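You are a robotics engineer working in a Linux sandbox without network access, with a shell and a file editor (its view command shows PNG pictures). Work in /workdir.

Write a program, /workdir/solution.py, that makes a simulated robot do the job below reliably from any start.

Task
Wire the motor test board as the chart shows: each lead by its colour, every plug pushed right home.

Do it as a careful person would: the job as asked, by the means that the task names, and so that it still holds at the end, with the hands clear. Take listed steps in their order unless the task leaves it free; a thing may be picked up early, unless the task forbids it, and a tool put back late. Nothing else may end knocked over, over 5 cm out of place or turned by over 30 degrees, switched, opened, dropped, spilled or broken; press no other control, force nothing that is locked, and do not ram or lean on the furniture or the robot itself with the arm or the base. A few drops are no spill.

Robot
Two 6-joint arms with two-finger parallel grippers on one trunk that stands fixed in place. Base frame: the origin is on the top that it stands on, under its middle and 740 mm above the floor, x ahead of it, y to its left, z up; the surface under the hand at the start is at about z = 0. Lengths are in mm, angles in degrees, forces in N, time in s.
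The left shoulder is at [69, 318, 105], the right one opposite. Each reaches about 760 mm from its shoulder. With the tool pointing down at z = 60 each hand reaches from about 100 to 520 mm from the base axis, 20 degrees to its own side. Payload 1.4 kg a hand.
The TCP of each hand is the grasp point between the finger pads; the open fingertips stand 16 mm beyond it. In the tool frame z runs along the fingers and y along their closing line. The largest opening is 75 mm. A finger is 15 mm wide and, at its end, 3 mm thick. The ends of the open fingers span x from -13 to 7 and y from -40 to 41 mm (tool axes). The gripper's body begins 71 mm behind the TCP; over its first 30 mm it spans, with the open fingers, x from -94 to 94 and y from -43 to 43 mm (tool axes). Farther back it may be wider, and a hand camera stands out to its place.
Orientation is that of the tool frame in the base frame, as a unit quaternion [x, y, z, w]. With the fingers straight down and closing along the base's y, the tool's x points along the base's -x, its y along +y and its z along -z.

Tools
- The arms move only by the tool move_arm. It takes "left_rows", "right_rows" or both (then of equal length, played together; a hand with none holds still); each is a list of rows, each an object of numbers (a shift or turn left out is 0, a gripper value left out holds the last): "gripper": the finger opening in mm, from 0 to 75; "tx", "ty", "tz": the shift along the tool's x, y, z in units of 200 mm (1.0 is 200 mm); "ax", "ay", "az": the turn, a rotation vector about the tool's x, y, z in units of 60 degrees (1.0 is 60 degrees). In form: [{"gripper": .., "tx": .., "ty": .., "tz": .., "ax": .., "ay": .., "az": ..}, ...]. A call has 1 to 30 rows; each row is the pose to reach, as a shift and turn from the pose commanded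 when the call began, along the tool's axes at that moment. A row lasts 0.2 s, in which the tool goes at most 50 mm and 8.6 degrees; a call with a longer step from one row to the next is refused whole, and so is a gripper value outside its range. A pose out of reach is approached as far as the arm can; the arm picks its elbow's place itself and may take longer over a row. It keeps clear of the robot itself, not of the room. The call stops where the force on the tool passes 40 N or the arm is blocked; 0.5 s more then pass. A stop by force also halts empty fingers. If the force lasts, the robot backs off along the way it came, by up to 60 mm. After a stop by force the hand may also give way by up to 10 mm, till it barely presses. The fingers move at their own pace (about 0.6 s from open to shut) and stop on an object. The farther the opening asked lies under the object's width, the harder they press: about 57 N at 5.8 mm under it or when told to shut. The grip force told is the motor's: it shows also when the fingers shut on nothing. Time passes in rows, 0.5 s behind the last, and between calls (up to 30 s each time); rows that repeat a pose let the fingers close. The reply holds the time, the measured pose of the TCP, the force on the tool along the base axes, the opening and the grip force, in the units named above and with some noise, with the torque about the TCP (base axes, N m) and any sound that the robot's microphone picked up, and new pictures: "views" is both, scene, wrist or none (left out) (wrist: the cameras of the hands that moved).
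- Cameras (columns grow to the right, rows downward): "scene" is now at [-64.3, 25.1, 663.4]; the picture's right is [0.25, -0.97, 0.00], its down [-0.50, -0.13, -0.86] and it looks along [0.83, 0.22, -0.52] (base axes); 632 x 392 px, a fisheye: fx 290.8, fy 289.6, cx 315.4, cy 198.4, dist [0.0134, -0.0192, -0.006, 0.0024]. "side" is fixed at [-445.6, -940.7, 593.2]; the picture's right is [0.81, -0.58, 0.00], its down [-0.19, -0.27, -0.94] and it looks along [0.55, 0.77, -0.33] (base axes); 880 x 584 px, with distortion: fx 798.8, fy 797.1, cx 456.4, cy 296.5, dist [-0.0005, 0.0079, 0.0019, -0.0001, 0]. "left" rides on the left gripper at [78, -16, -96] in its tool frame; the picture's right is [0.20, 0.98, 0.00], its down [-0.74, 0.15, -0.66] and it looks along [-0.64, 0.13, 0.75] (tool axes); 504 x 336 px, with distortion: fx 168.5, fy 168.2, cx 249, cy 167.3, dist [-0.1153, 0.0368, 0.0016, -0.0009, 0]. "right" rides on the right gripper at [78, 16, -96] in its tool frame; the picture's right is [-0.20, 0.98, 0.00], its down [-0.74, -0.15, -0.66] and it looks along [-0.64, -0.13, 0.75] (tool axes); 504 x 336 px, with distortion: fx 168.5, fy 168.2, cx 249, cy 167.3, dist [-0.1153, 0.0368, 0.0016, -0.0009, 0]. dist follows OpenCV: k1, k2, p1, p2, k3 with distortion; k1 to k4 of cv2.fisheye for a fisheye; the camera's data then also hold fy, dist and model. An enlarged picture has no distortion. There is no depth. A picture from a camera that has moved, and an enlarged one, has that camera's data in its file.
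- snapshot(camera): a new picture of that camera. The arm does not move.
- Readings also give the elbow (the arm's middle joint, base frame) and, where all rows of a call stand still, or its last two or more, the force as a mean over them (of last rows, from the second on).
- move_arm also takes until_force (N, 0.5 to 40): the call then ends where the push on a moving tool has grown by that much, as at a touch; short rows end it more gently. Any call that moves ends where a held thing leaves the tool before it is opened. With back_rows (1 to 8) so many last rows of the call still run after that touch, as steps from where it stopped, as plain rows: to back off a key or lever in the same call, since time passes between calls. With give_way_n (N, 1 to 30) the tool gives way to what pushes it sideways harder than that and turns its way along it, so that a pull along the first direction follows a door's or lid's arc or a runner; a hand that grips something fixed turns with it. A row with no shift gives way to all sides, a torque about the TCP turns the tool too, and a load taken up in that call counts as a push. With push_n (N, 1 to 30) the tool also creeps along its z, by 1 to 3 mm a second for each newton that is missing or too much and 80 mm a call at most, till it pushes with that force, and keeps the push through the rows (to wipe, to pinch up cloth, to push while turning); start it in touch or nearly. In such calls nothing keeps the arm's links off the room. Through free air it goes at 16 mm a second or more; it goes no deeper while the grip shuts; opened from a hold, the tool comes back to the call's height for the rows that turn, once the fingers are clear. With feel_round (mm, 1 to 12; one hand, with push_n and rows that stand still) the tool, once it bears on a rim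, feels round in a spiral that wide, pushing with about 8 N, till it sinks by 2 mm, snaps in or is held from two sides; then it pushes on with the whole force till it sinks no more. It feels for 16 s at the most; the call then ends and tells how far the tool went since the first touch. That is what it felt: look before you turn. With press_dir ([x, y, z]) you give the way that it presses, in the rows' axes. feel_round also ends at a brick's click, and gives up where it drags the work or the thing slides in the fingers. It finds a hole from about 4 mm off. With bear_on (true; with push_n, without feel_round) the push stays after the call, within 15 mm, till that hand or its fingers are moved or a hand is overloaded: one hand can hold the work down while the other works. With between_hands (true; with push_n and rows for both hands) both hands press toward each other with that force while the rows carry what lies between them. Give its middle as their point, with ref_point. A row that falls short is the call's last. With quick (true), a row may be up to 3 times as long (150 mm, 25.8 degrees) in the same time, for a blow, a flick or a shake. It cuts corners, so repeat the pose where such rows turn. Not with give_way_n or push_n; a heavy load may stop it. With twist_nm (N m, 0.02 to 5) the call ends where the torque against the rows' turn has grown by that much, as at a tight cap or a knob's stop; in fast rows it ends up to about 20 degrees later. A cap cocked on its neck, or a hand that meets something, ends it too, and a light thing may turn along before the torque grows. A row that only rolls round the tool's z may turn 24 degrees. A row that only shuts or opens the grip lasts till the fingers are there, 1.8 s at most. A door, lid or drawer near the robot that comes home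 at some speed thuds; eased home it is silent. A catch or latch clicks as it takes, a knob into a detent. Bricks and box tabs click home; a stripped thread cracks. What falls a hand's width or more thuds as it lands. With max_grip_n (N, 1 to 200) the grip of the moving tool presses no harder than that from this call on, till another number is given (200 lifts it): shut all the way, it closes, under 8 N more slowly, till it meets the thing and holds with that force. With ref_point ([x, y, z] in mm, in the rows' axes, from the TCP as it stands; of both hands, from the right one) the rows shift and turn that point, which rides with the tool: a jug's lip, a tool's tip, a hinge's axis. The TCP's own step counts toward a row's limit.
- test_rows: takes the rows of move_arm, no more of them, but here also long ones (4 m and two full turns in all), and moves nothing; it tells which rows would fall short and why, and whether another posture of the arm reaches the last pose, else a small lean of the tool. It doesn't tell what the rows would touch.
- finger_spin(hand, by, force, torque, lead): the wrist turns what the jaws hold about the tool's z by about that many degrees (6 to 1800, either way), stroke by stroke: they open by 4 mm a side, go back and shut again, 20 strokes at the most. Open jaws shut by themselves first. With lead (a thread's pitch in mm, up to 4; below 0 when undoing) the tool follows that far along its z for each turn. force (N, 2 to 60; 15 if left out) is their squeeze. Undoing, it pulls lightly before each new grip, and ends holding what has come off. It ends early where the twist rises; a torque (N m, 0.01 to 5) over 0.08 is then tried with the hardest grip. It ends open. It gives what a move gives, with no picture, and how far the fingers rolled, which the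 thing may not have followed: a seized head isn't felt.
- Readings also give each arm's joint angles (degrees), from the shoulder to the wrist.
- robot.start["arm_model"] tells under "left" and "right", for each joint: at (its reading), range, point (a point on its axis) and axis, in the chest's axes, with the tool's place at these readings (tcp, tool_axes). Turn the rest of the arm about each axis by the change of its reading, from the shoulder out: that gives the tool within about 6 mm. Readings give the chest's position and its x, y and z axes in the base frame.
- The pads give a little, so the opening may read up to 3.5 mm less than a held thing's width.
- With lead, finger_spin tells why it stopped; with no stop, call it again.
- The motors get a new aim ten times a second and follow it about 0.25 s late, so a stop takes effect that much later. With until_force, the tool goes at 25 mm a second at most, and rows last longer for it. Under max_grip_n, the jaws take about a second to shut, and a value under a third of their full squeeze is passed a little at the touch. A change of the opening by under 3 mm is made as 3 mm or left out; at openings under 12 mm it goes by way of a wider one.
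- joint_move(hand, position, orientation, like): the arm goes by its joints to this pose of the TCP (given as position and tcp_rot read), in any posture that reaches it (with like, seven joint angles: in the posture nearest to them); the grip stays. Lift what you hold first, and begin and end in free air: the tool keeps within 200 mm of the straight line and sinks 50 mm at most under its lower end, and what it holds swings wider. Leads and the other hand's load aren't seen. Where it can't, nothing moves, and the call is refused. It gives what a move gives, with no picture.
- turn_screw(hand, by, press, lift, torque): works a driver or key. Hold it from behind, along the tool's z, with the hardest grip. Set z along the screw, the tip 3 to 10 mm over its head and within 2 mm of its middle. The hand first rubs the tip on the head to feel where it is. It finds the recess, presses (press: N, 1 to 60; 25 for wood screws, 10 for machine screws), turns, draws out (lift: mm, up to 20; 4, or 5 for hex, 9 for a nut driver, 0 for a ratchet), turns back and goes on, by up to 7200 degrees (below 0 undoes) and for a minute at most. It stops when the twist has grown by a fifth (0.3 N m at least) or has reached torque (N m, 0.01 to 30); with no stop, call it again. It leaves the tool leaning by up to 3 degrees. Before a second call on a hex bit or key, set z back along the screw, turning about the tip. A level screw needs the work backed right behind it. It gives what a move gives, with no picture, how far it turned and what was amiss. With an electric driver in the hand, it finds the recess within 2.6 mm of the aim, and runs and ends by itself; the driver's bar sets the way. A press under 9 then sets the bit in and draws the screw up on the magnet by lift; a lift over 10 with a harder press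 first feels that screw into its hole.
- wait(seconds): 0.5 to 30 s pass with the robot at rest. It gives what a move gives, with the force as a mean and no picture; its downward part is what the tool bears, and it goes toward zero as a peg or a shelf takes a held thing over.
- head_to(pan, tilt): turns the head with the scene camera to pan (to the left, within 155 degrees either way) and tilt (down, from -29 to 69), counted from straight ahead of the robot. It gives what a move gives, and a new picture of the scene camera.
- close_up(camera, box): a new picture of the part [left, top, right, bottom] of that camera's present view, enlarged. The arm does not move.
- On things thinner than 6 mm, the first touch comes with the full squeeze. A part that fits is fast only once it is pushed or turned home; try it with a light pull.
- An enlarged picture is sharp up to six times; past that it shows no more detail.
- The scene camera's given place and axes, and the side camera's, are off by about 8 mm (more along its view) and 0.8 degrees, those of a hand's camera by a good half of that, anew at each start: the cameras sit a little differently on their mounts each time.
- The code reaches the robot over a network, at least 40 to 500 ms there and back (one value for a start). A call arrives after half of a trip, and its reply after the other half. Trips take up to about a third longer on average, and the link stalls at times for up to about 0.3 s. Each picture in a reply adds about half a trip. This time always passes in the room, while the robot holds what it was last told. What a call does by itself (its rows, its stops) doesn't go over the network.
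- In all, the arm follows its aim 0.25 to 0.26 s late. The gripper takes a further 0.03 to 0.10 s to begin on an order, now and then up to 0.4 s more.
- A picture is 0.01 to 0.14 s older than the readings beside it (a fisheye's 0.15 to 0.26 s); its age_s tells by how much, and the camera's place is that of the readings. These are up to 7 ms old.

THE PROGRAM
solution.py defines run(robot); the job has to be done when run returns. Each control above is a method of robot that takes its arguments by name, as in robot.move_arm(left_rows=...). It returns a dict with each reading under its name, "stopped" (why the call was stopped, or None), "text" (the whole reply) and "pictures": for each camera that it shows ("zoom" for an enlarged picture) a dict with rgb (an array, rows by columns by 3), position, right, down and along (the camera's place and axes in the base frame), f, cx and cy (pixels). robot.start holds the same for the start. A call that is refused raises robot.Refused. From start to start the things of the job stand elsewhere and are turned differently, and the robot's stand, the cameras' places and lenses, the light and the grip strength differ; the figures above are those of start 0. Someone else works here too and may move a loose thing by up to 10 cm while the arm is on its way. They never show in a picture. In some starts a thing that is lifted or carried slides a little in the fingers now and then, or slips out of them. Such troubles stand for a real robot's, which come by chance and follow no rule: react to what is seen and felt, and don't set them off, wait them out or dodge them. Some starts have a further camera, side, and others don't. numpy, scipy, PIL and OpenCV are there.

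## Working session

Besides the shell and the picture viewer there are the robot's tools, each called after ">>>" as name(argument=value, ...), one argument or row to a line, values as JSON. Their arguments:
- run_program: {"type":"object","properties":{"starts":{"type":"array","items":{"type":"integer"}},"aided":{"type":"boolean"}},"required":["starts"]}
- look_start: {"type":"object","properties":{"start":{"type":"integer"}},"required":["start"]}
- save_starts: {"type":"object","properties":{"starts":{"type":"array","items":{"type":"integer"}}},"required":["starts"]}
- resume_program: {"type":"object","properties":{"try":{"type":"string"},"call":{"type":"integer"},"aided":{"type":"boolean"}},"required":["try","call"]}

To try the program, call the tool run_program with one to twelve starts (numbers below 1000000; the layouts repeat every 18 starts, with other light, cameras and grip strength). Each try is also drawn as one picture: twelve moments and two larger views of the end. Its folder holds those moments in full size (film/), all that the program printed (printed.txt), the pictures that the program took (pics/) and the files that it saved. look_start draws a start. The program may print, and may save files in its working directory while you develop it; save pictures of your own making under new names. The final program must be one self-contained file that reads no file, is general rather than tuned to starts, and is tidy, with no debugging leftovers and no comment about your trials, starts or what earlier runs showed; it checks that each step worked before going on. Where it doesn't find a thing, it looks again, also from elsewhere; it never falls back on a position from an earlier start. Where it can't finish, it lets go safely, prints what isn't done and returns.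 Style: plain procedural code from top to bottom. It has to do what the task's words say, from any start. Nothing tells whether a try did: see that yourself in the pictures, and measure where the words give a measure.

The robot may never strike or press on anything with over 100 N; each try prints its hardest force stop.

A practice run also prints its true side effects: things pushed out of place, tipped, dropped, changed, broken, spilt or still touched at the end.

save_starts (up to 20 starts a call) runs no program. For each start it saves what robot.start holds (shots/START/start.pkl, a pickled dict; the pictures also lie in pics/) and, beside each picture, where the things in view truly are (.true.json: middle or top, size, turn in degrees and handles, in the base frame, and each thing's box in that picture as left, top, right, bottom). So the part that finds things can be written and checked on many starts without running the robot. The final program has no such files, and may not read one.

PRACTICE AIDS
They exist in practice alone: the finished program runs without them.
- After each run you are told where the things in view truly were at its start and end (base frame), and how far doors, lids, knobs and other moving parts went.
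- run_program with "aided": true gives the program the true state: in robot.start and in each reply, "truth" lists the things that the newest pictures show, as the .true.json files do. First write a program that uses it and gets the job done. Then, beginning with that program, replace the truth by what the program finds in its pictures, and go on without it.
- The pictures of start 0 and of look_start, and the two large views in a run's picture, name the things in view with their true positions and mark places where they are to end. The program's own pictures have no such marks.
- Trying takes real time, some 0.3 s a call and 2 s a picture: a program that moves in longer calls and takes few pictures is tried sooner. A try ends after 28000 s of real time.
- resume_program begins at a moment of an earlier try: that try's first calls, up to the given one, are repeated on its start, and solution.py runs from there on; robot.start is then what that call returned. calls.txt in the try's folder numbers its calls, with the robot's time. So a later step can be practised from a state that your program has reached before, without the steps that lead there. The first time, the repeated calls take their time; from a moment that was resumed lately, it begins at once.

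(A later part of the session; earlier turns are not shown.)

```bash
cd /workdir && cat src/p4_see.py
```

```text
# ---------------------------------------------------------------- chart and room

def hue_saturation_value(rgb):
    return np.moveaxis(cv2.cvtColor(np.float32(rgb) + 1, cv2.COLOR_RGB2HSV), -1, 0)


def four_corners(points):
    """Corners of a four-sided patch of pixels, clockwise from its top left."""
    hull = cv2.convexHull(np.float32(points))
    corners = cv2.approxPolyN(hull, 4).reshape(4, 2)
    return corners[np.argsort(heading((corners - corners.mean(0)).T))]


def colour_name(rgb, paper):
    hue, saturation, value = hue_saturation_value([[rgb / paper * 200]]).ravel()
    if saturation > 0.45 and value > 65:
        return min(HUES, key=lambda name: abs(wrap(hue - HUES[name])))
    return "black" if value < 90 else "white" if value > 206 else None


def read_chart(job, view):
    """The two sockets of each colour and the foot of the sheet, or None if the picture does not tell."""
    hue, saturation, value = hue_saturation_value(cv2.GaussianBlur(view["rgb"], (0, 0), 0.7))
    green = (np.abs(hue - 115) < 35) & (saturation > 0.12) & (saturation < 0.4) & (value > 50)
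    green = ndimage.binary_opening(green, np.ones((3, 3)))
    labels, count = ndimage.label(ndimage.binary_dilation(green, iterations=6))
    near, far, right, left, _ = BLOCKS[0]
    drawn = np.float32([[far, left], [far, right], [near, right], [near, left]])
    for label in range(1, count + 1):
        pixels = np.argwhere(green & (labels == label))[:, ::-1]
        if len(pixels) < 1200 or length(to_board(job["board"], on_level(view, pixels.mean(0), TOP))) < 120:
            continue
        plan = cv2.getPerspectiveTransform(drawn, four_corners(pixels))

        def colour_at(spots):
            return np.median(sample(view["rgb"], cv2.perspectiveTransform(spots[None], plan)[0]), 0)

        paper = colour_at(np.array([[x, y] for x in (-30, 10, 50) for y in (-160, 135, 160)], float))
        wiring = {}
        for name, spot in SOCKETS.items():
            wiring.setdefault(colour_name(colour_at(spot + 2.5 * circle(12)), paper), []).append(name)
        if None not in wiring and all(len(ends) == 2 for ends in wiring.values()):
            return wiring, on_level(view, cv2.perspectiveTransform(SHEET[None, 2:], plan)[0], 0)
    return None


def find_chart(job):
    """Read the wiring off the chart and note the chart as something to keep clear of."""
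    for y, radius in ((-140, 270), (-140, 200), (0, 400), (200, 300), (-400, 300)):
        reading = read_chart(job, look_from_head(job, from_board(job["board"], [260, y, 140]), radius))
        if reading:
            job["wiring"], foot = reading
            x, y, _ = to_board(job["board"], foot).T
            job["chart"] = (job["board"], (x.mean(), x.mean() + 200, y.min(), y.max(), 340))
            return
    raise Trouble("the chart cannot be read")


def table_edge(view, azimuth, nearest):
    """The clearest long step from dark table to light wall in about that direction: (normal, distance)."""
    light = np.log(cv2.GaussianBlur(view["rgb"][..., 2], (0, 0), 1) + 8)
    distances, best = np.arange(nearest, nearest + 700, 4.0), (-np.inf, None, None)
    for normal in direction(azimuth + np.arange(-8, 8.1, 0.5)):
        points = distances[:, None, None] * normal + np.arange(-1000, 1000, 10)[:, None] * np.cross(UP, normal)
        step = sample(light, to_pixel(view, points + 14 * normal)) - sample(light, to_pixel(view, points - 8 * normal))
        votes = ((ramp(step, 0.15, 0.5) - ramp(step, -0.15, -0.5)) * in_picture(view, points, 5)).sum(1)
        if votes.max() > best[0]:
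            best = (votes.max(), normal, distances[votes.argmax()])
    return best[1:]


def note_heaps(job, view):
    """Enter wide, strongly coloured things such as cloths in the map of heights (5 mm cells)."""
    grid = level_grid((-100, -1000), (900, 1000), 5, 0)
    hue, saturation, _ = hue_saturation_value(sample(view["rgb"], to_pixel(view, grid)))
    heap = ndimage.binary_opening((saturation > 0.58) & in_picture(view, grid), iterations=3)
    heap = ndimage.binary_fill_holes(ndimage.binary_closing(heap, iterations=3))
    job["heaps"] = np.maximum(job["heaps"], np.minimum(7 * ndimage.distance_transform_edt(heap), 130))


def heap_height(job, points):
    return ndimage.map_coordinates(job["heaps"], np.moveaxis((points[..., :2] + [100, 1000]) / 5, -1, 0), order=1)


def ground(job, points):
    """Height of the table, the board or a block under each point."""
    x, y, _ = np.moveaxis(to_board(job["board"], at_height(points, 0))[..., None], -2, 0)
    x0, x1, y0, y1, top = np.array([PLATE, *BLOCKS, *MOTORS]).T
    return (top * ((x > x0) & (x < x1) & (y > y0) & (y < y1))).max(-1)


def outside_boxes(frame, boxes, points):
    """How far each point is from the nearest of some boxes, which stand in a frame like the board's."""
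    x0, x1, y0, y1, top = np.array(boxes).T
    x, y, z = np.moveaxis(to_board(frame, points)[..., None], -2, 0)
    return np.max([x0 - x, x - x1, y0 - y, y - y1, z - top], 0).min(-1)


def room_around(job, points):
    """How far each point is from the table and everything known to stand on or around it."""
    plugs = [(x - 7, x + 7, y - 7, y + 7, TOP + 45) for x, y in map(SOCKETS.get, job["seated"])]
    gaps = [outside_boxes(job["board"], [PLATE, *BLOCKS, *MOTORS, *plugs], points)]
    if job["chart"]:
        gaps.append(outside_boxes(job["chart"][0], job["chart"][1:], points))
    gaps.append(points[..., 2] - heap_height(job, points))
    gaps += [distance - points @ normal for normal, distance in job["walls"]]
    gaps += [np.maximum(length(points[..., :2] - base[:2]) - 60, points[..., 2] - 170) for base in ARM_BASE.values()]
    gaps.append(length(points[..., :2]) - 60)
    return np.min(gaps, 0)


def gripper_points(hand, gap):
    """Points on the fingers, the housing and the camera, in the tool's frame."""
    fingers = [(x, side * min(gap / 2 + 3 + 30 * part, 47), 16 - 88 * part)
               for part in (0, 0.07, 0.14, 0.2, 0.35, 0.5, 0.65, 0.8, 1) for side in (-1, 1)
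               for x in np.linspace(7, -4 - 86 * part, 6)]
    housing = itertools.product((-88, -44, 0), (-42, 0, 42), (-75, -130, -200))
    camera = itertools.product((74, 102), MIRROR[hand] * np.array([0, 15, 30]), (-96, -124))
    bracket = itertools.product((20, 40, 58), (-15, 0, 15), (-92,))
    return np.array([*fingers, *housing, *camera, *bracket], float)


def clear(job, hand, pose, gap, margin):
    """Whether the gripper keeps a margin at a pose; toward the fingertips the margin shrinks to nothing."""
    outline = gripper_points(hand, gap)
    points = pose[0] + outline @ pose[1].T
    shoulder, elbow, wrist = chain(hand, joints_of(hand, pose))[1][1:4]
    room = np.minimum(room_around(job, points), length(points[:, None] - np.linspace(shoulder, elbow, 8)).min(1) - 42)
    return (reach_of(hand, pose[0]) > 135 and min(reach_of(other_hand(hand), wrist), length(wrist[:2]) + 45) > 185 + margin
            and (room > np.minimum(margin, 0.38 * (16 - outline[:, 2])) - 1.5).all())


def find_heaps(job):
    """Map the heaps on both sides of the board; returns the view to the left."""
    x, y, _ = job["board"]
    job["heaps"] = np.zeros_like(job["heaps"])
    for place in ([x + 80, y - 420, 0], [x + 130, y + 400, 0]):
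        view = look_from_head(job, np.array(place), 380)
        note_heaps(job, view)
    return view


def survey(job):
    """Find what the arms have to keep clear of: the chart, the walls and any heaps on the table."""
    find_chart(job)
    view = find_heaps(job)
    job["walls"] = [table_edge(view, 90, job["board"][1] + 400), table_edge(view, 0, job["board"][0] + 300)]


# ---------------------------------------------------------------- travelling

def raised(job, hand, pose, height, reach=None):
    """Motor angles above a pose, or moved in or out to a reach; the tool leans outward if it has to."""
    outward, z = unit(at_height(pose[0] - ARM_BASE[hand], 0)), max(height, pose[0][2])
    reach, lean = max(reach or reach_of(hand, pose[0]), min(NEAREST, 90 + 0.7 * z)), 0
    for _ in range(60):
        place = at_height(ARM_BASE[hand] + reach * outward, z)
        joints = motor_angles(job, hand, (place, turn(lean * np.cross(outward, UP)) @ pose[1]))
        if joints[3] > JOINT_MAX[3] - 1:
            lean += 3
        elif joints[2] < JOINT_MIN[2]:
            reach -= 10
        else:
            break
    return np.clip(joints, JOINT_MIN, JOINT_MAX)


def travel_height(job, start, end):
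    """A short way is taken directly; a long one above the board, or above the arches of the leads on it."""
    if length((end - start)[:2]) < 70:
        return 0
    way = np.linspace(start, end, 20)[:, :2]
    return 190 if any(length(way - socket_place(job["board"], name)[:2]).min() < 150 for name in job["seated"]) else 130


def on_tether(job, route):
    """A route drawn in so far that the held lead stays slack, if its other end is plugged in."""
    if job["tether"] is None:
        return route
    ways = np.array([position for position, _ in route]) - job["tether"]
    reach = np.maximum(np.linspace(*length(ways[[0, -1]]), len(ways)), SLACK_LEAD)
    ways *= np.minimum(reach / length(ways), 1)[:, None]
    return [(job["tether"] + way, rotation) for way, (_, rotation) in zip(ways, route)]


def travel(job, hand, pose, height=None, hanging=0, **options):
    """Go to a pose through free air: up, round whatever is in the way of the hand or its load, and down."""
    start, gap, routes = true_pose(job, hand), opening(job, hand), []
    height = height or max(travel_height(job, start[0], pose[0]), start[0][2], pose[0][2])
    unavoidable = 2.0 * sum(not clear(job, hand, end, gap, 25) for end in (start, pose))
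    for first, last in ((None, None), (None, 380), (380, None), (240, 240), (300, 300), (380, 380)):
        stops = [raised(job, hand, end, height, reach)
                 for end, reach in ((start, None), (start, first), (pose, last), (pose, None))]
        across = [true_pose(job, hand, stops[0])]
        for here, there in zip(stops, stops[1:]):
            count = int(np.ceil(np.abs((there - here) / JOINT_STEP).max()))
            across += [true_pose(job, hand, joints) for joints in np.linspace(here, there, count + 1)[1:]]
        route = on_tether(job, line(start, across[0], 40) + across[1:] + line(across[-1], pose, 40))
        faults = sum(1 + 5 * (not clear(job, hand, each, gap, 3)) for each in route
                     if not clear(job, hand, each, gap, 25))
        if hanging:
            faults += 0.1 * (room_around(job, np.array([each[0] for each in across]) - hanging * UP) < 70).sum()
        routes.append((faults + 0.05 * len(route), route))
        if faults <= unavoidable:
            break
    move(job, hand, min(routes, key=lambda route: route[0])[1], step=49, **options)


def park(job, hand, stance=STANCES[0]):
    azimuth, radius = -MIRROR[hand] * stance[0], stance[1]
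    pose = (at_height(ARM_BASE[hand] + radius * direction(azimuth), 160), tool_rotation(azimuth, 10))
    if length(true_pose(job, hand)[0] - pose[0]) > 40:
        travel(job, hand, pose)


# ---------------------------------------------------------------- finding plugs

def tint(view, colour, near):
    """Three images: how like a plug's body each pixel is, a level that drops by 1 at its outline, how like a pin."""
    rgb = cv2.GaussianBlur(view["rgb"], (0, 0), 0.6)
    hue, saturation, value = hue_saturation_value(rgb)
    cell = max(1.0, 2 * view["lens"][0, 0] / length(near - view["place"]))
    coarse = cv2.resize(np.uint8(np.minimum(rgb, 255)), None, fx=1 / cell, fy=1 / cell, interpolation=cv2.INTER_AREA)
    wide = cv2.morphologyEx(coarse.max(2), cv2.MORPH_OPEN, cv2.getStructuringElement(cv2.MORPH_ELLIPSE, (11, 11)))
    lighter = value / (cv2.resize(np.maximum(cv2.medianBlur(coarse.max(2), 25), wide), value.shape[::-1]) + 1.0)
    glint = ramp(lighter, 1.15, 1.8) * ramp(saturation, 0.28, 0.16)
    if colour in HUES:
        width, pale, full = TINTS[colour]
        level = body = (ramp(np.abs(wrap(hue - HUES[colour])), width, width - 7)
                        * ramp(saturation, pale, full) * ramp(value, 12, 30))
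    elif colour == "white":
        level = body = ramp(lighter, 1.1, 1.5) * ramp(saturation, 0.24, 0.14)
    else:
        # Black is neutral, whereas the table is brownish and the board bluish, in the shade too.
        warmth = cv2.GaussianBlur(np.log((rgb[..., 0] + 3) / (rgb[..., 2] + 3)), (0, 0), 0.6)
        warmth -= np.median(np.r_[TABLE_WARMTH, warmth[np.abs(warmth - TABLE_WARMTH) < 0.13]]) - TABLE_WARMTH
        neutral = ramp(np.abs(warmth - 0.04), 0.18, 0.09) * ramp(saturation, 0.3, 0.2)
        body = neutral * ramp(lighter, 1.3, 0.9)
        level = neutral - 1.5 * np.log(value + 8)
        glint = np.maximum(glint, neutral * ramp(lighter, 0.7, 1.1))
    glint = cv2.dilate(np.float32(glint), np.ones((int(cell) | 1,) * 2, np.uint8))
    return np.float32(np.dstack([body, level, cv2.GaussianBlur(glint, (0, 0), cell / 3)]))


def outline_score(view, image, middles, ways, edge):
    """How well a tint fills the outlines of plugs, probed edge mm to either side, and glints at their pins."""
    rays = unit(middles - view["place"])
    sides = unit(np.cross(ways, rays))
    forward = np.cross(rays, sides)
    bulge = forward * np.abs((ways * rays).sum(-1, keepdims=True))
    # A probe is (along the plug, to its side, round its end, straight on).
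    inner = [(-7, 0, 0, 0), (0, 0, 0, 0), (7, 0, 0, 0), (-24, 0, 0, 0)]
    outer = [(0, -11, 0, 0), (0, 11, 0, 0), (PIN_END, 0, 0, 6), (PIN_END, 0, 0, 3)]
    for side in (-1, 1):
        for along in (-21.5, -19, -9, -5, -1, 3, 7, 11):
            radius = np.interp(along, PLUG_ALONG, PLUG_RADIUS)
            inner.append((along, side * max(radius - edge, 0), 0, 0))
            outer.append((along, side * (radius + edge), 0, 0))
        for along, out, end in ((SHOULDER, 3.6, 1), (SHOULDER, 4.6, 1), (-12.5, 4.8, -1)):
            rim = end * np.sqrt(BODY_RADIUS ** 2 - out ** 2)
            inner.append((along, side * (out - edge / 2), rim, -end * edge))
            outer.append((along, side * (out + edge / 2), rim, end * edge))
    pin = [(19, 0, 0, 0), (21, 0, 0, 0), (20, -8, 0, 0), (20, 8, 0, 0), (PIN_END, 0, 0, 6)]
    points = middles[:, None] + np.array(inner + outer + pin) @ np.stack([ways, sides, bulge, forward], 1)
    body, level, glint = np.moveaxis(sample(image, to_pixel(view, points)), -1, 0)
    steps = np.clip(level[:, :len(inner)] - level[:, len(inner):-len(pin)], -1, in_picture(view, points[:, :len(inner)]))
    filled = steps.mean(1) * ramp(body[:, :len(inner)].mean(1), 0, 0.5) * ramp(length(bulge), 1, 0.85)
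    return filled * (0.6 + 0.5 * (glint[:, -5:-3].mean(1) - glint[:, -3:].mean(1)))


def in_sight(job, view, points):
    """Whether no arm, seated plug or chart stands between a camera and each point."""
    things = [(socket_place(job["board"], name) + z * UP, 9 * (name in job["seated"]))
              for name in SOCKETS for z in (5, 15, 25, 35)]
    for hand in HANDS:
        pose = true_pose(job, hand)
        if length(pose[0] - view["place"]) < 160:
            continue
        joints = np.vstack([at_height(ARM_BASE[hand], 0), chain(hand, read_joints(job, hand))[1][1:5], pose[0]])
        for ends, radii in zip(zip(joints, joints[1:]), ((70, 55), (46, 50), (50, 35), (35, 35), (55, 25))):
            things += zip(np.linspace(*ends, 10), np.linspace(*radii, 10))
    middles, radii = map(np.array, zip(*things))
    misses = length(np.cross(unit(points - view["place"])[:, None], middles - view["place"]))
    frame, (front, _, right, left, _) = job["chart"]
    eye, spots = to_board(frame, view["place"]), to_board(frame, points)
    crossing = eye[1] + (spots[:, 1] - eye[1]) * (front - eye[0]) / np.maximum(spots[:, 0] - eye[0], 1)
    return (misses > radii).all(1) & ~((spots[:, 0] > front + 15) & (crossing > right + 15) & (crossing < left - 15))


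def best_of(score, start, spread, rounds=9, count=200):
    """Parameters near start with the highest score, by narrowing random search."""
    random = np.random.default_rng(0)
    best, spread = np.array(start, float), np.array(spread, float)
    for _ in range(rounds):
        trials = best + spread * random.normal(size=(count, len(best))) * (random.random((count, len(best))) < 0.6)
        trials[0] = best
        scores = score(trials)
        best, spread = trials[scores.argmax()], spread * 0.72
    return best, scores.max()


def lying_plugs(job, parameters):
    """Plugs from rows of (x, y, azimuth, elevation), each resting on what is under it."""
    ways = direction(parameters[:, 2], parameters[:, 3])
    along = np.array([-22.5, -17, -11, -5, 1, 7, 13.5, 18, 22.5])
    under = ground(job, parameters[:, None, :2] + along[:, None] * ways[:, None, :2])
    rest = (under + np.interp(along, PLUG_ALONG, PLUG_RADIUS) - along * ways[:, 2:]).max(1)
    return np.c_[parameters[:, :2], rest], ways


def fit_lying_plug(job, view, image, start, edges):
    """Refine a lying plug in a tint; where the picture leaves a choice, it lies low, and not with its pin up."""
    spread = np.array([4, 4, 10, 10.0])
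    for edge in edges:
        def score(parameters):
            middles, ways = lying_plugs(job, parameters)
            odd = 0.008 * (middles[:, 2] - ground(job, middles)) + np.maximum(-0.04 * ways[:, 2], 0.3 * ways[:, 2])
            return outline_score(view, image, middles, ways, edge) - odd

        start, _ = best_of(score, start, spread)
        spread /= 2.5
    middles, ways = lying_plugs(job, start[None])
    return (middles[0], ways[0]), outline_score(view, image, middles, ways, edges[-1])[0]


def doubt(job, plug, colour):
    """What to take off a fit, since edges, lettering and motors can look like a black or white plug."""
    near = [outside_boxes(job["board"], boxes, at_height(plug[0], 0)) < 12 for boxes in (BLOCKS, MOTORS)]
    return 0 if colour in HUES else 0.1 + max(0.08 * near[0], 0.22 * near[1])


def distinct_plugs(fits, least):
    """Those fits that are clear enough and no repeat of a better one, the clearest first."""
    plugs = []
    for plug, quality in sorted(fits, key=lambda fit: -fit[1]):
        if quality > least and all(length(plug[0] - other[0]) > 14 for other, _ in plugs):
            plugs.append((plug, quality))
    return plugs


def find_plugs(job, view, colour, near, radius):
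    """The loose plugs of a colour that a picture shows around a place, the clearest first."""
    image = tint(view, colour, near)
    grid = level_grid(near - radius, near + radius, 2, 0)
    grid[..., 2] = ground(job, grid) + BODY_RADIUS
    plan = sample(image, to_pixel(view, grid))[..., 0] * in_picture(view, grid)
    blob = cv2.GaussianBlur(plan, (0, 0), 2) - 0.7 * cv2.GaussianBlur(plan, (0, 0), 8)
    peaks = (blob == ndimage.maximum_filter(blob, 5)) & (blob > 0.33)
    peaks[peaks] = (room_around(job, grid[peaks] + 40 * UP) > 0) & in_sight(job, view, grid[peaks])
    fine = np.clip(1.4 * length(near - view["place"]) / view["lens"][0, 0], 0.8, 1.8)
    found = []
    for spot in grid[peaks][np.argsort(-blob[peaks])[:40]]:
        trials = np.array([[*(spot + shift * direction(azimuth))[:2], azimuth, 0]
                           for azimuth in range(0, 360, 10) for shift in (-7, -2, 3)])
        scores = outline_score(view, image, at_height(trials, spot[2]), direction(trials[:, 2]), 2.5)
        if scores.max() > 0.25:
            start = trials[scores.argmax()]
            fits = [fit_lying_plug(job, view, image, start + [0, 0, flip, 0], (2.2, fine)) for flip in (0, 180)]
            plug, quality = max(fits, key=lambda fit: fit[1])
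            found.append((plug, quality - doubt(job, plug, colour)))
    return distinct_plugs(found, 0.38)


def stereo_score(views, images, middles, ways, edge):
    """The outline score over two views; where they leave a choice, a plug's pin does not point up."""
    fits = [outline_score(view, image, middles, ways, edge) for view, image in zip(views, images)]
    return np.mean(fits, 0) - 0.2 * np.maximum(ways[:, 2] - 0.1, 0)


def fit_plug_in_space(views, images, plug):
    """Refine a plug in two views; returns it and how well it fits."""
    ray = unit(plug[0] - np.mean([view["place"] for view in views], 0))
    side = unit(np.cross(plug[1], ray))
    shifts = np.array([4 * np.cross(ray, side), 1.5 * side, 5 * ray])
    leans = np.array([0.13 * side, 0.3 * np.cross(plug[1], side)])

    def plugs(changes):
        return plug[0] + changes[:, :3] @ shifts, unit(plug[1] + changes[:, 3:] @ leans)

    fine, best = np.clip(1.4 * length(plug[0] - views[0]["place"]) / views[0]["lens"][0, 0], 0.8, 1.8), np.zeros(5)
    for edge, spread in ((2.2, 1), (fine, 0.5), (fine / 2, 0.2)):
        best, _ = best_of(lambda changes: stereo_score(views, images, *plugs(changes), edge), best, [spread] * 5, 6, 100)
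    middles, ways = plugs(best[None])
    return (middles[0], ways[0]), stereo_score(views, images, middles, ways, fine)[0]


def triangulate_plugs(job, views, colour, near, radius):
    """The loose plugs of a colour that two pictures show around a place, however they lie, lean or hang."""
    images = [tint(view, colour, near) for view in views]
    grid = np.array([level_grid(near - radius, near + radius, 2.5, z) for z in range(0, 80, 3)])
    solid = np.min([sample(image, to_pixel(view, grid))[..., 0] * in_picture(view, grid)
                    for view, image in zip(views, images)], 0)
    blob = ndimage.gaussian_filter(solid, (0, 1.6, 1.6)) - 0.7 * ndimage.gaussian_filter(solid, (0, 6.4, 6.4))
    peaks = (blob == ndimage.maximum_filter(blob, (7, 5, 5))) & (blob > 0.3)
    peaks[peaks] = (grid[peaks][:, 2] > ground(job, grid[peaks]) - 16) & (room_around(job, grid[peaks] + 40 * UP) > 0)
    trials = np.array(list(itertools.product(range(0, 360, 12), (20, 0, -20, -40, -60, -75), (-8, -3, 2, 7), (-3, 0, 3))))
    ways = direction(trials[:, 0], trials[:, 1])
    shifts = trials[:, 2:3] * ways + trials[:, 3:] * direction(trials[:, 0] + 90)
    starts = []
    for spot in grid[peaks][np.argsort(-blob[peaks])[:radius // 6]]:
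        scores = stereo_score(views, images, spot + shifts, ways, 2.8)
        for _ in range(4):
            best = scores.argmax()
            starts.append((scores[best], (spot + shifts[best], ways[best])))
            scores[(ways @ ways[best] > 0.8) & (length(shifts - shifts[best]) < 7)] = -1
    starts.sort(key=lambda start: -start[0])
    found = []
    for (middle, way), quality in (fit_plug_in_space(views, images, plug) for score, plug in starts[:30] if score > 0.2):
        if in_sight(job, views[-1], middle[None])[0]:
            lowest = ground(job, ball(middle, 5)).min() + BODY_RADIUS - 1
            plug = (at_height(middle, max(middle[2], lowest)), way)
            found.append((plug, quality - doubt(job, plug, colour)))
    return distinct_plugs(found, 0.3)


def look_closely(job, hand, colour, pose, near, radius):
    """Take a hand to a pose and find the plugs round a place. Only the wrist rolls between the two pictures."""
    joints, roll = motor_angles(job, hand, pose), np.eye(6)[5]
    asides = [true_pose(job, hand, joints + angle * roll) for angle in (32, -32, 20, -20)
              if abs(joints[5] + angle) < JOINT_MAX[5]]
    travel(job, hand, max(asides, key=lambda aside: clear(job, hand, aside, 40, 15)), grip=40)
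    area = near + ball(0, radius) * [1, 1, 0.4]
    settle(job, hand)
    first = look_from_hand(job, hand, area)
    drive(job, hand, [np.r_[job["command"][hand][:5], joints[5]]])
    call(job, "wait", seconds=0.5)
    return triangulate_plugs(job, [first, look_from_hand(job, hand, area)], colour, near, radius)


# ---------------------------------------------------------------- watching the board

def look_at_board(job):
    """The head's view of the board, and an image of it in which shade counts for less than colour."""
    view = look_from_head(job, from_board(job["board"], [20, 0, TOP]), 250)
    image = cv2.GaussianBlur(np.log(view["rgb"] + 15), (0, 0), 1.2)
    return view, image - np.float32(0.6) * image.mean(2, keepdims=True)


def remember_board(job):
    """Note what the board looks like, point by point, and what shows where plugs will stand."""
    view, image = look_at_board(job)
    points = level_grid((PLATE[0] - 9, PLATE[2] - 9), (PLATE[1] + 9, PLATE[3] + 9), 4, 0).reshape(-1, 3)
    points += np.random.default_rng(0).uniform(-2, 2, points.shape)
    points[:, 2] = ground(job, from_board(job["board"], points))
    job["looks"] = points, sample(image, to_pixel(view, from_board(job["board"], points)))
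    job["empty looks"] = {name: above_socket(job, view, image, name) for name in SOCKETS}


def above_socket(job, view, image, name):
    return sample(image, to_pixel(view, socket_place(job["board"], name) + np.arange(0, 24, 1.5)[:, None] * UP))


def track_board(job):
    """Follow the board if it has been shifted; returns the head's view and image of it."""
    view, image = look_at_board(job)
    board = job["board"]
    for every, spread, rounds, count in ((13, [60, 60, 10], 11, 200), (1, [1.5, 1.5, 0.5], 6, 50)):
        points, colours = (each[::every] for each in job["looks"])

        def likeness(boards):
            seen = sample(image, to_pixel(view, np.array([from_board(each, points) for each in boards])))
            return 1 - ramp(length(seen - colours), 0, 0.25).mean(1)

        board, _ = best_of(likeness, board, spread, rounds, count)
    before, after = likeness([job["board"], board])
    if after > max(before + 0.01, 0.3) and length((board - job["board"]) * [1, 1, 2]) > 1.5:
        job["board"] = board
    return view, image


def inspect(job):
    """With the hands out of the way, see where the board is and whether a plug has come out again."""
    for hand in HANDS:
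        park(job, hand)
    view, image = track_board(job)
    for name, colour in list(job["seated"].items()):
        if np.median(length(above_socket(job, view, image, name) - job["empty looks"][name])) < 0.07:
            print(f"{colour} lead: the plug has come out of socket {name}")
            del job["seated"][name]
```

```bash
cd /workdir && cat src/p3_cam.py; cat dbg.py
```

```text
# ---------------------------------------------------------------- cameras

def as_view(picture):
    """A picture with its pinhole model: place, axes (as columns) and lens matrix."""
    return {"rgb": picture["rgb"], "place": np.array(picture["position"], float),
            "axes": np.array([picture["right"], picture["down"], picture["along"]], float).T,
            "lens": np.array([[picture["f"], 0, picture["cx"]],
                              [0, picture.get("fy", picture["f"]), picture["cy"]], [0, 0, 1.0]])}


def to_pixel(view, points):
    seen = (np.asarray(points, float) - view["place"]) @ (view["axes"] @ view["lens"].T)
    return seen[..., :2] / np.maximum(seen[..., 2:], 1e-3)


def sight(view, pixels):
    return unit(at_height(pixels, 1) @ np.linalg.inv(view["axes"] @ view["lens"].T))


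def on_level(view, pixels, z):
    rays = sight(view, pixels)
    return view["place"] + rays * (z - view["place"][2]) / np.minimum(rays[..., 2:], -1e-3)


def in_picture(view, points, border=0):
    pixels = to_pixel(view, points)
    return ((pixels >= border) & (pixels < np.array(view["rgb"].shape[1::-1]) - border)).all(-1)


def sample(image, pixels):
    """Interpolated image values at any array of pixels."""
    count = pixels.size // 2
    grid = np.zeros((count // 1024 + 1, 1024, 2), np.float32)
    grid.reshape(-1, 2)[:count] = np.clip(pixels.reshape(-1, 2), -9, 9999)
    values = cv2.remap(image, grid, None, cv2.INTER_LINEAR, borderMode=cv2.BORDER_REPLICATE)
    return values.reshape(grid.size // 2, -1)[:count].reshape(pixels.shape[:-1] + image.shape[2:])


def level_grid(low, high, step, z):
    xs, ys = np.arange(low[0], high[0], step), np.arange(low[1], high[1], step)
    return at_height(np.stack(np.meshgrid(xs, ys, indexing="ij"), -1), z)


def remounted(view, error):
    """The view of a camera that sits off its given place by a shift and a turn in its own axes."""
    return dict(view, place=view["place"] + view["axes"] @ error[:3], axes=view["axes"] @ turn(error[3:]))


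def in_frame(view, pose):
    return dict(view, place=(view["place"] - pose[0]) @ pose[1], axes=pose[1].T @ view["axes"])


def out_of_frame(view, pose):
    return dict(view, place=pose[0] + pose[1] @ view["place"], axes=pose[1] @ view["axes"])


def close_up(job, camera, rays):
    """An enlarged picture that takes in the rays (in the camera's axes)."""
    whole = job["whole"][camera]
    size = np.array(whole["rgb"].shape[1::-1], float)
    rays = unit(rays)
    rays[:, 2] = np.maximum(rays[:, 2], 0.4)
    lens = (np.zeros(3), np.zeros(3), as_view(whole)["lens"], np.array(whole["dist"], float))
    project = cv2.fisheye.projectPoints if whole.get("model") == "fisheye" else cv2.projectPoints
    pixels = project(rays[None], *lens)[0].reshape(-1, 2)
    shape = np.ones(2) if camera == "scene" else size / size[0]
    half = shape * np.clip((np.ptp(pixels, axis=0) / shape).max(), size[0] / 6, (size / shape).min()) / 2
    middle = np.clip((pixels.min(0) + pixels.max(0)) / 2, half, size - half)
    box = np.round(np.r_[middle - half, middle + half]).astype(int).tolist()
    view = as_view(call(job, "close_up", camera=camera, box=box)["pictures"]["zoom"])
    view["rgb"] = (view["rgb"] * job["balance"][camera]).astype(np.float32)
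    return remounted(view, job["mount"][camera])


def ball(middle, radius):
    return middle + radius * np.vstack([np.eye(3), -np.eye(3)])


def look_from_head(job, target, radius):
    """Turn the head to a place and take an enlarged picture of its surroundings."""
    way = target - job["eye"]
    tilt = np.degrees(np.arctan2(-way[2], length(way[:2])))
    reply = call(job, "head_to", pan=float(heading(way)), tilt=float(min(tilt, 68)))
    whole = remounted(as_view(reply["pictures"]["scene"]), job["mount"]["scene"])
    middle = (target - whole["place"]) @ whole["axes"]
    return close_up(job, "scene", ball(middle, radius))


def hand_camera(job, hand, pose):
    """The hand's camera, without a new picture, if the tool stood at a pose."""
    return out_of_frame(remounted(job["camera"][hand], job["mount"][hand]), pose)


def look_from_hand(job, hand, points):
    """An enlarged picture from a hand's camera that takes in the points."""
    pose = true_pose(job, hand)
    camera = hand_camera(job, hand, pose)
    view = close_up(job, hand, (points - camera["place"]) @ camera["axes"])
    return dict(view, place=camera["place"], axes=camera["axes"])


# ---------------------------------------------------------------- sockets

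def find_discs(view, low, high):
    """Places at the sockets' height that look like a small disc on a plain ground."""
    step = 0.8
    grid = level_grid(low, high, step, TOP)
    image = cv2.GaussianBlur(sample(np.log(view["rgb"] + 12), to_pixel(view, grid)), (0, 0), 0.5)

    def shifted(way):
        return cv2.warpAffine(image, np.c_[np.eye(2), -way / step], image.shape[1::-1])

    def gap(first, second):
        return cv2.transform(cv2.absdiff(first, second), np.ones((1, 3)) / 3)

    contrast, uneven, last = np.inf, 0, shifted(5 * circle(12)[-1])
    for way in circle(12):
        outside = shifted(5 * way)
        contrast = np.minimum(contrast, np.maximum(gap(outside, shifted(1.8 * way)), gap(outside, shifted(2.9 * way))))
        uneven, last = uneven + gap(outside, last) / 12, outside
    score = (contrast - uneven) * in_picture(view, grid, 4)
    peaks = (score == ndimage.maximum_filter(score, 11)) & (score > 0.04)
    return grid[peaks][np.argsort(-score[peaks])[:40]]


def disc_middle(view, guess):
    """The middle of a socket's rim near a guess, or None if no such rim shows."""
    image = cv2.GaussianBlur(view["rgb"], (0, 0), 0.6)
    ways, radii = at_height(circle(32), 0), np.arange(1.5, 5.6, 0.1)
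    middle = guess
    for _ in range(3):
        rings = sample(image, to_pixel(view, middle + radii[:, None, None] * ways))
        gap = np.abs(rings - np.median(rings[-8:], 0)).mean(-1)
        rim = radii[::-1][np.argmax(gap[::-1] > 0.35 * gap[:-10].max(0), 0)]
        fit = least_squares(lambda c: rim - c[2] - ways[:, :2] @ c[:2], [0, 0, np.median(rim)],
                            loss="cauchy", f_scale=0.15)
        middle = middle + at_height(fit.x, 0)
    return middle if 2.8 < fit.x[2] < 4.7 and np.mean(np.abs(fit.fun) < 0.3) > 0.7 else None


def socket_near(view, guess):
    """The middle of a socket, even a half hidden one, near a guess in a close picture; and how clear it is."""
    image = cv2.GaussianBlur(np.log(view["rgb"] + 15), (0, 0), 0.9)
    ways = at_height(circle(24), 0)

    def score(shifts):
        rings = at_height(shifts, 0)[:, None, None] + np.array([2.8, 3.6, 4.4])[:, None, None] * ways
        hole, rim, block = np.moveaxis(sample(image, to_pixel(view, guess + rings)), 1, 0)
        steps = np.array([length(hole - rim), length(rim - block)])
        return np.sqrt((steps / (steps + 0.4)).prod(0)).mean(1) - 0.001 * length(shifts) ** 2

    grid = level_grid((-9, -9), (9, 9), 0.3, 0).reshape(-1, 3)[:, :2]
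    shift, clearness = best_of(score, grid[score(grid).argmax()], [0.15, 0.15], 3, 50)
    return guess + at_height(shift, 0), clearness


def match_pattern(discs, near=None):
    """How many discs the socket pattern explains at best, the board's pose then, and where it puts the sockets."""
    seen, model = discs[:, :2] @ [1, 1j], PATTERN @ [1, 1j]
    i, j = np.nonzero(~np.eye(len(seen), dtype=bool))
    best = (0, None, None)
    for a, b in itertools.combinations(range(len(model)), 2):
        spin = (seen[i] - seen[j]) / (model[a] - model[b])
        shift = seen[i] - spin * model[a]
        likely = (np.abs(np.abs(spin) - 1) < 0.15) & (np.abs(np.angle(spin, deg=True)) < 60)
        if near is not None:
            likely &= (np.abs(shift - near[:2] @ [1, 1j]) < 60) & (np.abs(np.angle(spin, deg=True) - near[2]) < 14)
        if likely.any():
            spin, shift = spin[likely], shift[likely]
            placed = spin[:, None] * model + shift[:, None]
            fits = np.maximum(0, 1 - (np.abs(placed[..., None] - seen).min(2) / 5) ** 2).sum(1)
            k = fits.argmax()
            if fits[k] > best[0]:
                best = (fits[k], np.array([shift[k].real, shift[k].imag, np.angle(spin[k], deg=True)]),
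                        at_height(np.c_[placed[k].real, placed[k].imag], TOP))
    return best


def find_sockets(view, near):
    """The pixel of each socket that a roughly known camera shows of a roughly known board."""
    pixels = to_pixel(view, find_discs(view, near[:2] - [170, 210], near[:2] + [220, 210]))
    trials = []
    for pitch, roll in itertools.product((0, -4, 4), repeat=2):
        leaning = dict(view, axes=turn([roll, pitch, 0]) @ view["axes"])
        middle = at_height(near, TOP)
        leaning["place"] = view["place"] + middle - on_level(leaning, to_pixel(view, middle), TOP)
        trials.append((*match_pattern(on_level(leaning, pixels, TOP), near), leaning))
    fit, _, places, leaning = max(trials, key=lambda trial: trial[0])
    found, discs = {}, on_level(leaning, pixels, TOP)
    for name, place in zip(SOCKETS, places if fit > 4.5 else []):
        misses = length(discs - place)
        middle = disc_middle(leaning, discs[misses.argmin()]) if misses.min() < 7 else None
        if middle is not None:
            found[name] = to_pixel(leaning, middle)
    return found


def find_board(job):
    """Set the board's rough pose from the head's pictures."""
    for target in ([350, 80, 0], [350, 350, 0], [350, -250, 0], [550, 80, 0]):
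        target = np.array(target, float)
        view = look_from_head(job, target, 380)
        fit, board, _ = match_pattern(find_discs(view, target - [260, 400, 0], target + [260, 400, 0]))
        if fit > 7:
            job["board"] = board
            job["balance"]["scene"] *= white_balance([(view, find_sockets(view, board), None)])
            return
    raise Trouble("the board is not in sight")


# ---------------------------------------------------------------- calibration

def fingertips(gap):
    """The points of the fingertips, in the tool's frame, that stand out most in its camera's picture."""
    return np.array([[6.3, side * (gap / 2 + 1.7), 15.5] for side in (-1, 1)])


def tip_pixels(view, gap):
    """Where the two dark, narrow fingertips end in a picture."""
    light = cv2.GaussianBlur(np.log(view["rgb"][..., 1] + 15), (0, 0), 0.7)
    across, ahead = np.meshgrid(np.arange(-22, 22, 0.1), np.arange(-22, 22, 0.1))
    places, patches, scores = [], [], []
    for tip in fingertips(gap):
        forward = unit(np.cross([0, 1, 0], tip - view["place"]))
        places.append(tip + across[..., None] * [0, 1, 0] + ahead[..., None] * forward * np.sign(forward[2]))
        patches.append(sample(light, to_pixel(view, places[-1])))
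        inside, outside = ([np.roll(patches[-1], (-on, -aside), (0, 1)) for aside, on in probes] for probes in (
            ((0, -8), (0, -20), (0, -35)), ((0, 10), (-25, 5), (25, 5), (-42, -15), (42, -15))))
        scores.append(np.sort(outside, 0)[:2].mean(0) - np.max(inside, 0))
    # A camera that sits off its place shifts both tips alike.
    both = sum(ndimage.maximum_filter(score, 31) for score in scores) * (np.hypot(across, ahead) < 18)
    common = np.hypot(across - across.flat[both.argmax()], ahead - ahead.flat[both.argmax()]) < 3
    pixels = []
    for place, patch, score in zip(places, patches, scores):
        row, column = np.unravel_index((score * common).argmax(), score.shape)
        row += np.diff(patch[row - 12:row + 13, column]).argmax() - 12
        steps = np.diff(patch[row - 6, column - 32:column + 33])
        pixels.append(to_pixel(view, place[row, column + (steps[:32].argmin() + steps[32:].argmax() - 31) // 2]))
    return np.array(pixels)


def find_fingertips(job, hand):
    """Show the fingers against the bright driver block: (view in the tool's frame, opening, pixels of the tips)."""
    middle = from_board(job["board"], [17, 0, TOP])
    azimuth, views = heading(middle - ARM_BASE[hand]), []
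    poses = [(middle + 36 * UP - (12 + tilt) * direction(azimuth), tool_rotation(azimuth, tilt))
             for tilt in (0, 10, 20, 30, 38)]
    position, rotation = next((pose for pose in poses if slack(job, hand, pose) > 4), poses[-1])
    travel(job, hand, (position + 15 * UP, rotation), 100, grip=50)
    for aside in (-7, 7):
        slide(job, hand, (position + aside * direction(azimuth + 60), rotation))
        pose = true_pose(job, hand)
        views.append(in_frame(look_from_hand(job, hand, pose[0] + fingertips(105) @ pose[1].T), pose))
    view = dict(views[0], rgb=np.maximum(views[0]["rgb"], views[1]["rgb"]))
    return view, opening(job, hand), tip_pixels(view, opening(job, hand))


def calibration_poses(job, hand, count):
    """Poses with a good view of the sockets, as unlike each other as can be."""
    sockets = from_board(job["board"], at_height(PATTERN, TOP))
    poses = []
    for aside, least in ((0, 8), (50, 8), (100, 7), (150, 7)):
        target = from_board(job["board"], [35, -MIRROR[hand] * aside, 0])
        for azimuth, tilt, z, back in itertools.product(range(-150, 151, 15), (0, 15, 30, 42), (110, 170),
                                                        (20, 70, 120, 170)):
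            pose = (target + z * UP - back * direction(azimuth), tool_rotation(azimuth, tilt))
            rays = unit(sockets - hand_camera(job, hand, pose)["place"])
            x, y, z = (rays @ pose[1]).T
            seen = (rays[:, 2] < -0.5) & (x < 0) & (-x < 0.65 * z) & (np.abs(y) < z)
            if seen.sum() >= least and slack(job, hand, pose) > 3 and clear(job, hand, pose, 75, 25):
                poses.append(pose)
        if len(poses) >= 4 * count:
            break
    if not poses:
        return []
    angles = np.array([joints_of(hand, pose) for pose in poses]) * [1, 1, 1, 1, 1.5, 0.6]
    chosen = [int(length(angles - angles.mean(0)).argmax())]
    while len(chosen) < min(count, len(poses)):
        chosen.append(int(length(angles[:, None] - angles[chosen]).min(1).argmax()))
    return [poses[k] for k in sorted(chosen, key=lambda k: angles[k, 5])]


def white_balance(sightings):
    """Channel gains that give the driver block its known green around its sockets."""
    colours = [np.median(sample(view["rgb"], to_pixel(view, on_level(view, found[name], TOP)
                                                      + at_height(7 * circle(16), 0))), 0)
               for view, found, _ in sightings for name in found if name in ("1", "2", "3", "4", "POWER")]
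    gains = DRIVER_GREEN / np.median(unit(colours), 0)
    return gains / gains.mean()


def solve_calibration(job, sightings, tips):
    """Fit the board's pose, the cameras' mounts and the joints' offsets to all that was seen."""
    spread = np.r_[30, 30, 4, [8] * 3, [0.7] * 3, ([4] * 3 + [0.45] * 3) * 2,
                   [0.5, 0.8, 1.2, 2.5, 2.5, 2.5] * 2, [10, 10, 5] * 2]
    rough = job["board"]

    def misfit(guess):
        values = guess * spread
        job["board"] = rough + values[:3]
        job["mount"] = dict(zip(("scene",) + HANDS, values[3:21].reshape(3, 6)))
        job["offset"] = dict(zip(HANDS, values[21:33].reshape(2, 6)))
        job["shift"] = dict(zip(HANDS, values[33:].reshape(2, 3)))
        errors = [guess]
        for camera, seen in sightings.items():
            for view, found, joints in seen:
                if camera == "scene":
                    model = remounted(view, job["mount"][camera])
                else:
                    model = dict(hand_camera(job, camera, true_pose(job, camera, joints)), lens=view["lens"])
                places = from_board(job["board"], at_height([SOCKETS[name] for name in found], TOP))
                angles = (to_pixel(model, places) - list(found.values())) / view["lens"][0, 0]
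                errors.append(angles.ravel() / (0.0005 if camera == "scene" else 0.004))
        for hand, (view, gap, pixels) in tips.items():
            angles = (to_pixel(remounted(view, job["mount"][hand]), fingertips(gap)) - pixels) / view["lens"][0, 0]
            errors.append(angles.ravel() / 0.001)
        return np.concatenate(errors)

    fit = least_squares(misfit, np.zeros(len(spread)), loss="soft_l1", f_scale=2.5)
    return np.sqrt(np.mean(misfit(fit.x) ** 2))


def calibrate(job):
    """Look at the sockets with every camera and learn how the readings differ from the truth."""
    view = look_from_head(job, from_board(job["board"], [20, 0, TOP]), 190)
    sightings = {"scene": [(view, find_sockets(view, job["board"]), None)]}
    tips = {}
    for hand in HANDS:
        sightings[hand] = []
        for pose in calibration_poses(job, hand, 6):
            travel(job, hand, pose, grip=75)
            settle(job, hand)
            view = look_from_hand(job, hand, from_board(job["board"], at_height(PATTERN * 1.15, TOP)))
            found = find_sockets(view, job["board"])
            if len(found) >= 5:
                sightings[hand].append((view, found, read_joints(job, hand)))
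        if len(sightings[hand]) < 2:
            raise Trouble(f"the {hand} hand's camera does not show the sockets")
        job["balance"][hand] *= white_balance(sightings[hand])
        tips[hand] = find_fingertips(job, hand)
        park(job, hand)
    if solve_calibration(job, sightings, tips) > 1.5:
        solve_calibration(job, sightings, {})
        raise Trouble("the cameras do not agree on where the board is")




# ======== development only
import pickle,time,traceback,glob,os
np.set_printoptions(precision=1,suppress=True,linewidth=200)
D={'steps':[],'n':0,'rec':[],'t0':time.time(),'log':[],'truth':[]}
_call=call
def call(job,control,**kw):
    t=time.time();D['n']+=1
    r=_call(job,control,**kw)
    if r.get('truth') and r.get('pictures'): D['truth']=r['truth']
    odd=[l for l in r['text'].split('\n') if l and not l.startswith(('left','right','chest','head','clock','Picture','picture','truth'))]
    D['log'].append((D['n'],control,round(time.time()-t,1),r.get('clock'),odd))
    odd=[o[:170] for o in odd if not o.startswith('stops so far')]
    if odd and control not in('close_up','head_to','snapshot'): log('   >>',odd,[f.name for f in traceback.extract_stack()[-7:-1] if f.name not in('g','drive','move')] if odd!=['heard: snap'] else '')
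    return r
def state(job): return pickle.loads(pickle.dumps({k:v for k,v in job.items() if k not in('looks','robot','whole','heaps','reply','camera')}|{'reply':{k:v for k,v in job['reply'].items() if k!='pictures'}}))
def rec(kind,job,view=None,**kw):
    if view is not None: view=dict(view,rgb=np.uint8(np.clip(view['rgb']+.5,0,255)))
    D['rec'].append(dict(kind=kind,n=D['n'],view=view,truth=D['truth'],job=state(job),**kw))
def true_plugs(colour,near=None):
    T=[t for t in D['truth'] if t['name']==colour+' plug']
    if near is not None: T.sort(key=lambda t:length(np.array(t['centre'])-near))
    return T
def say(job,*a): print(f"[{D['n']} t{job['reply']['clock']:.0f} r{time.time()-D['t0']:.0f}]",*a)
def save(job,name):
    pickle.dump(({k:v for k,v in job.items() if k!='robot'},D['n']),open(name+'.pkl','wb'))
def restore(robot):
    for f in sorted(glob.glob('/workdir/runs/*/job*.pkl'))[::-1]:
        job,n=pickle.load(open(f,'rb'))
        if all(np.allclose(job['reply'][h+k],robot.start[h+k],atol=a) for h in HANDS for k,a in(('_position',.35),('_joint angles',.11))) and abs(job['reply']['clock']-robot.start['clock'])<1.5:
            job={**new_job_keys(),**job,'robot':robot};D['n']=n;return job
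def run(robot):
    job=new_job(robot) if robot.start['clock']<0.5 else restore(robot)
    try: main(job)
    except Exception: print(traceback.format_exc()[-300:])
    finally:
        pickle.dump((D['rec'],{k:job[k] for k in('heaps','camera')}),open('rec.pkl','wb'));pickle.dump(D['log'],open('log.pkl','wb'))
def new_job_keys():
    class R: start=pickle.load(open('/workdir/shots/0/start.pkl','rb'))
    return new_job(R)
```

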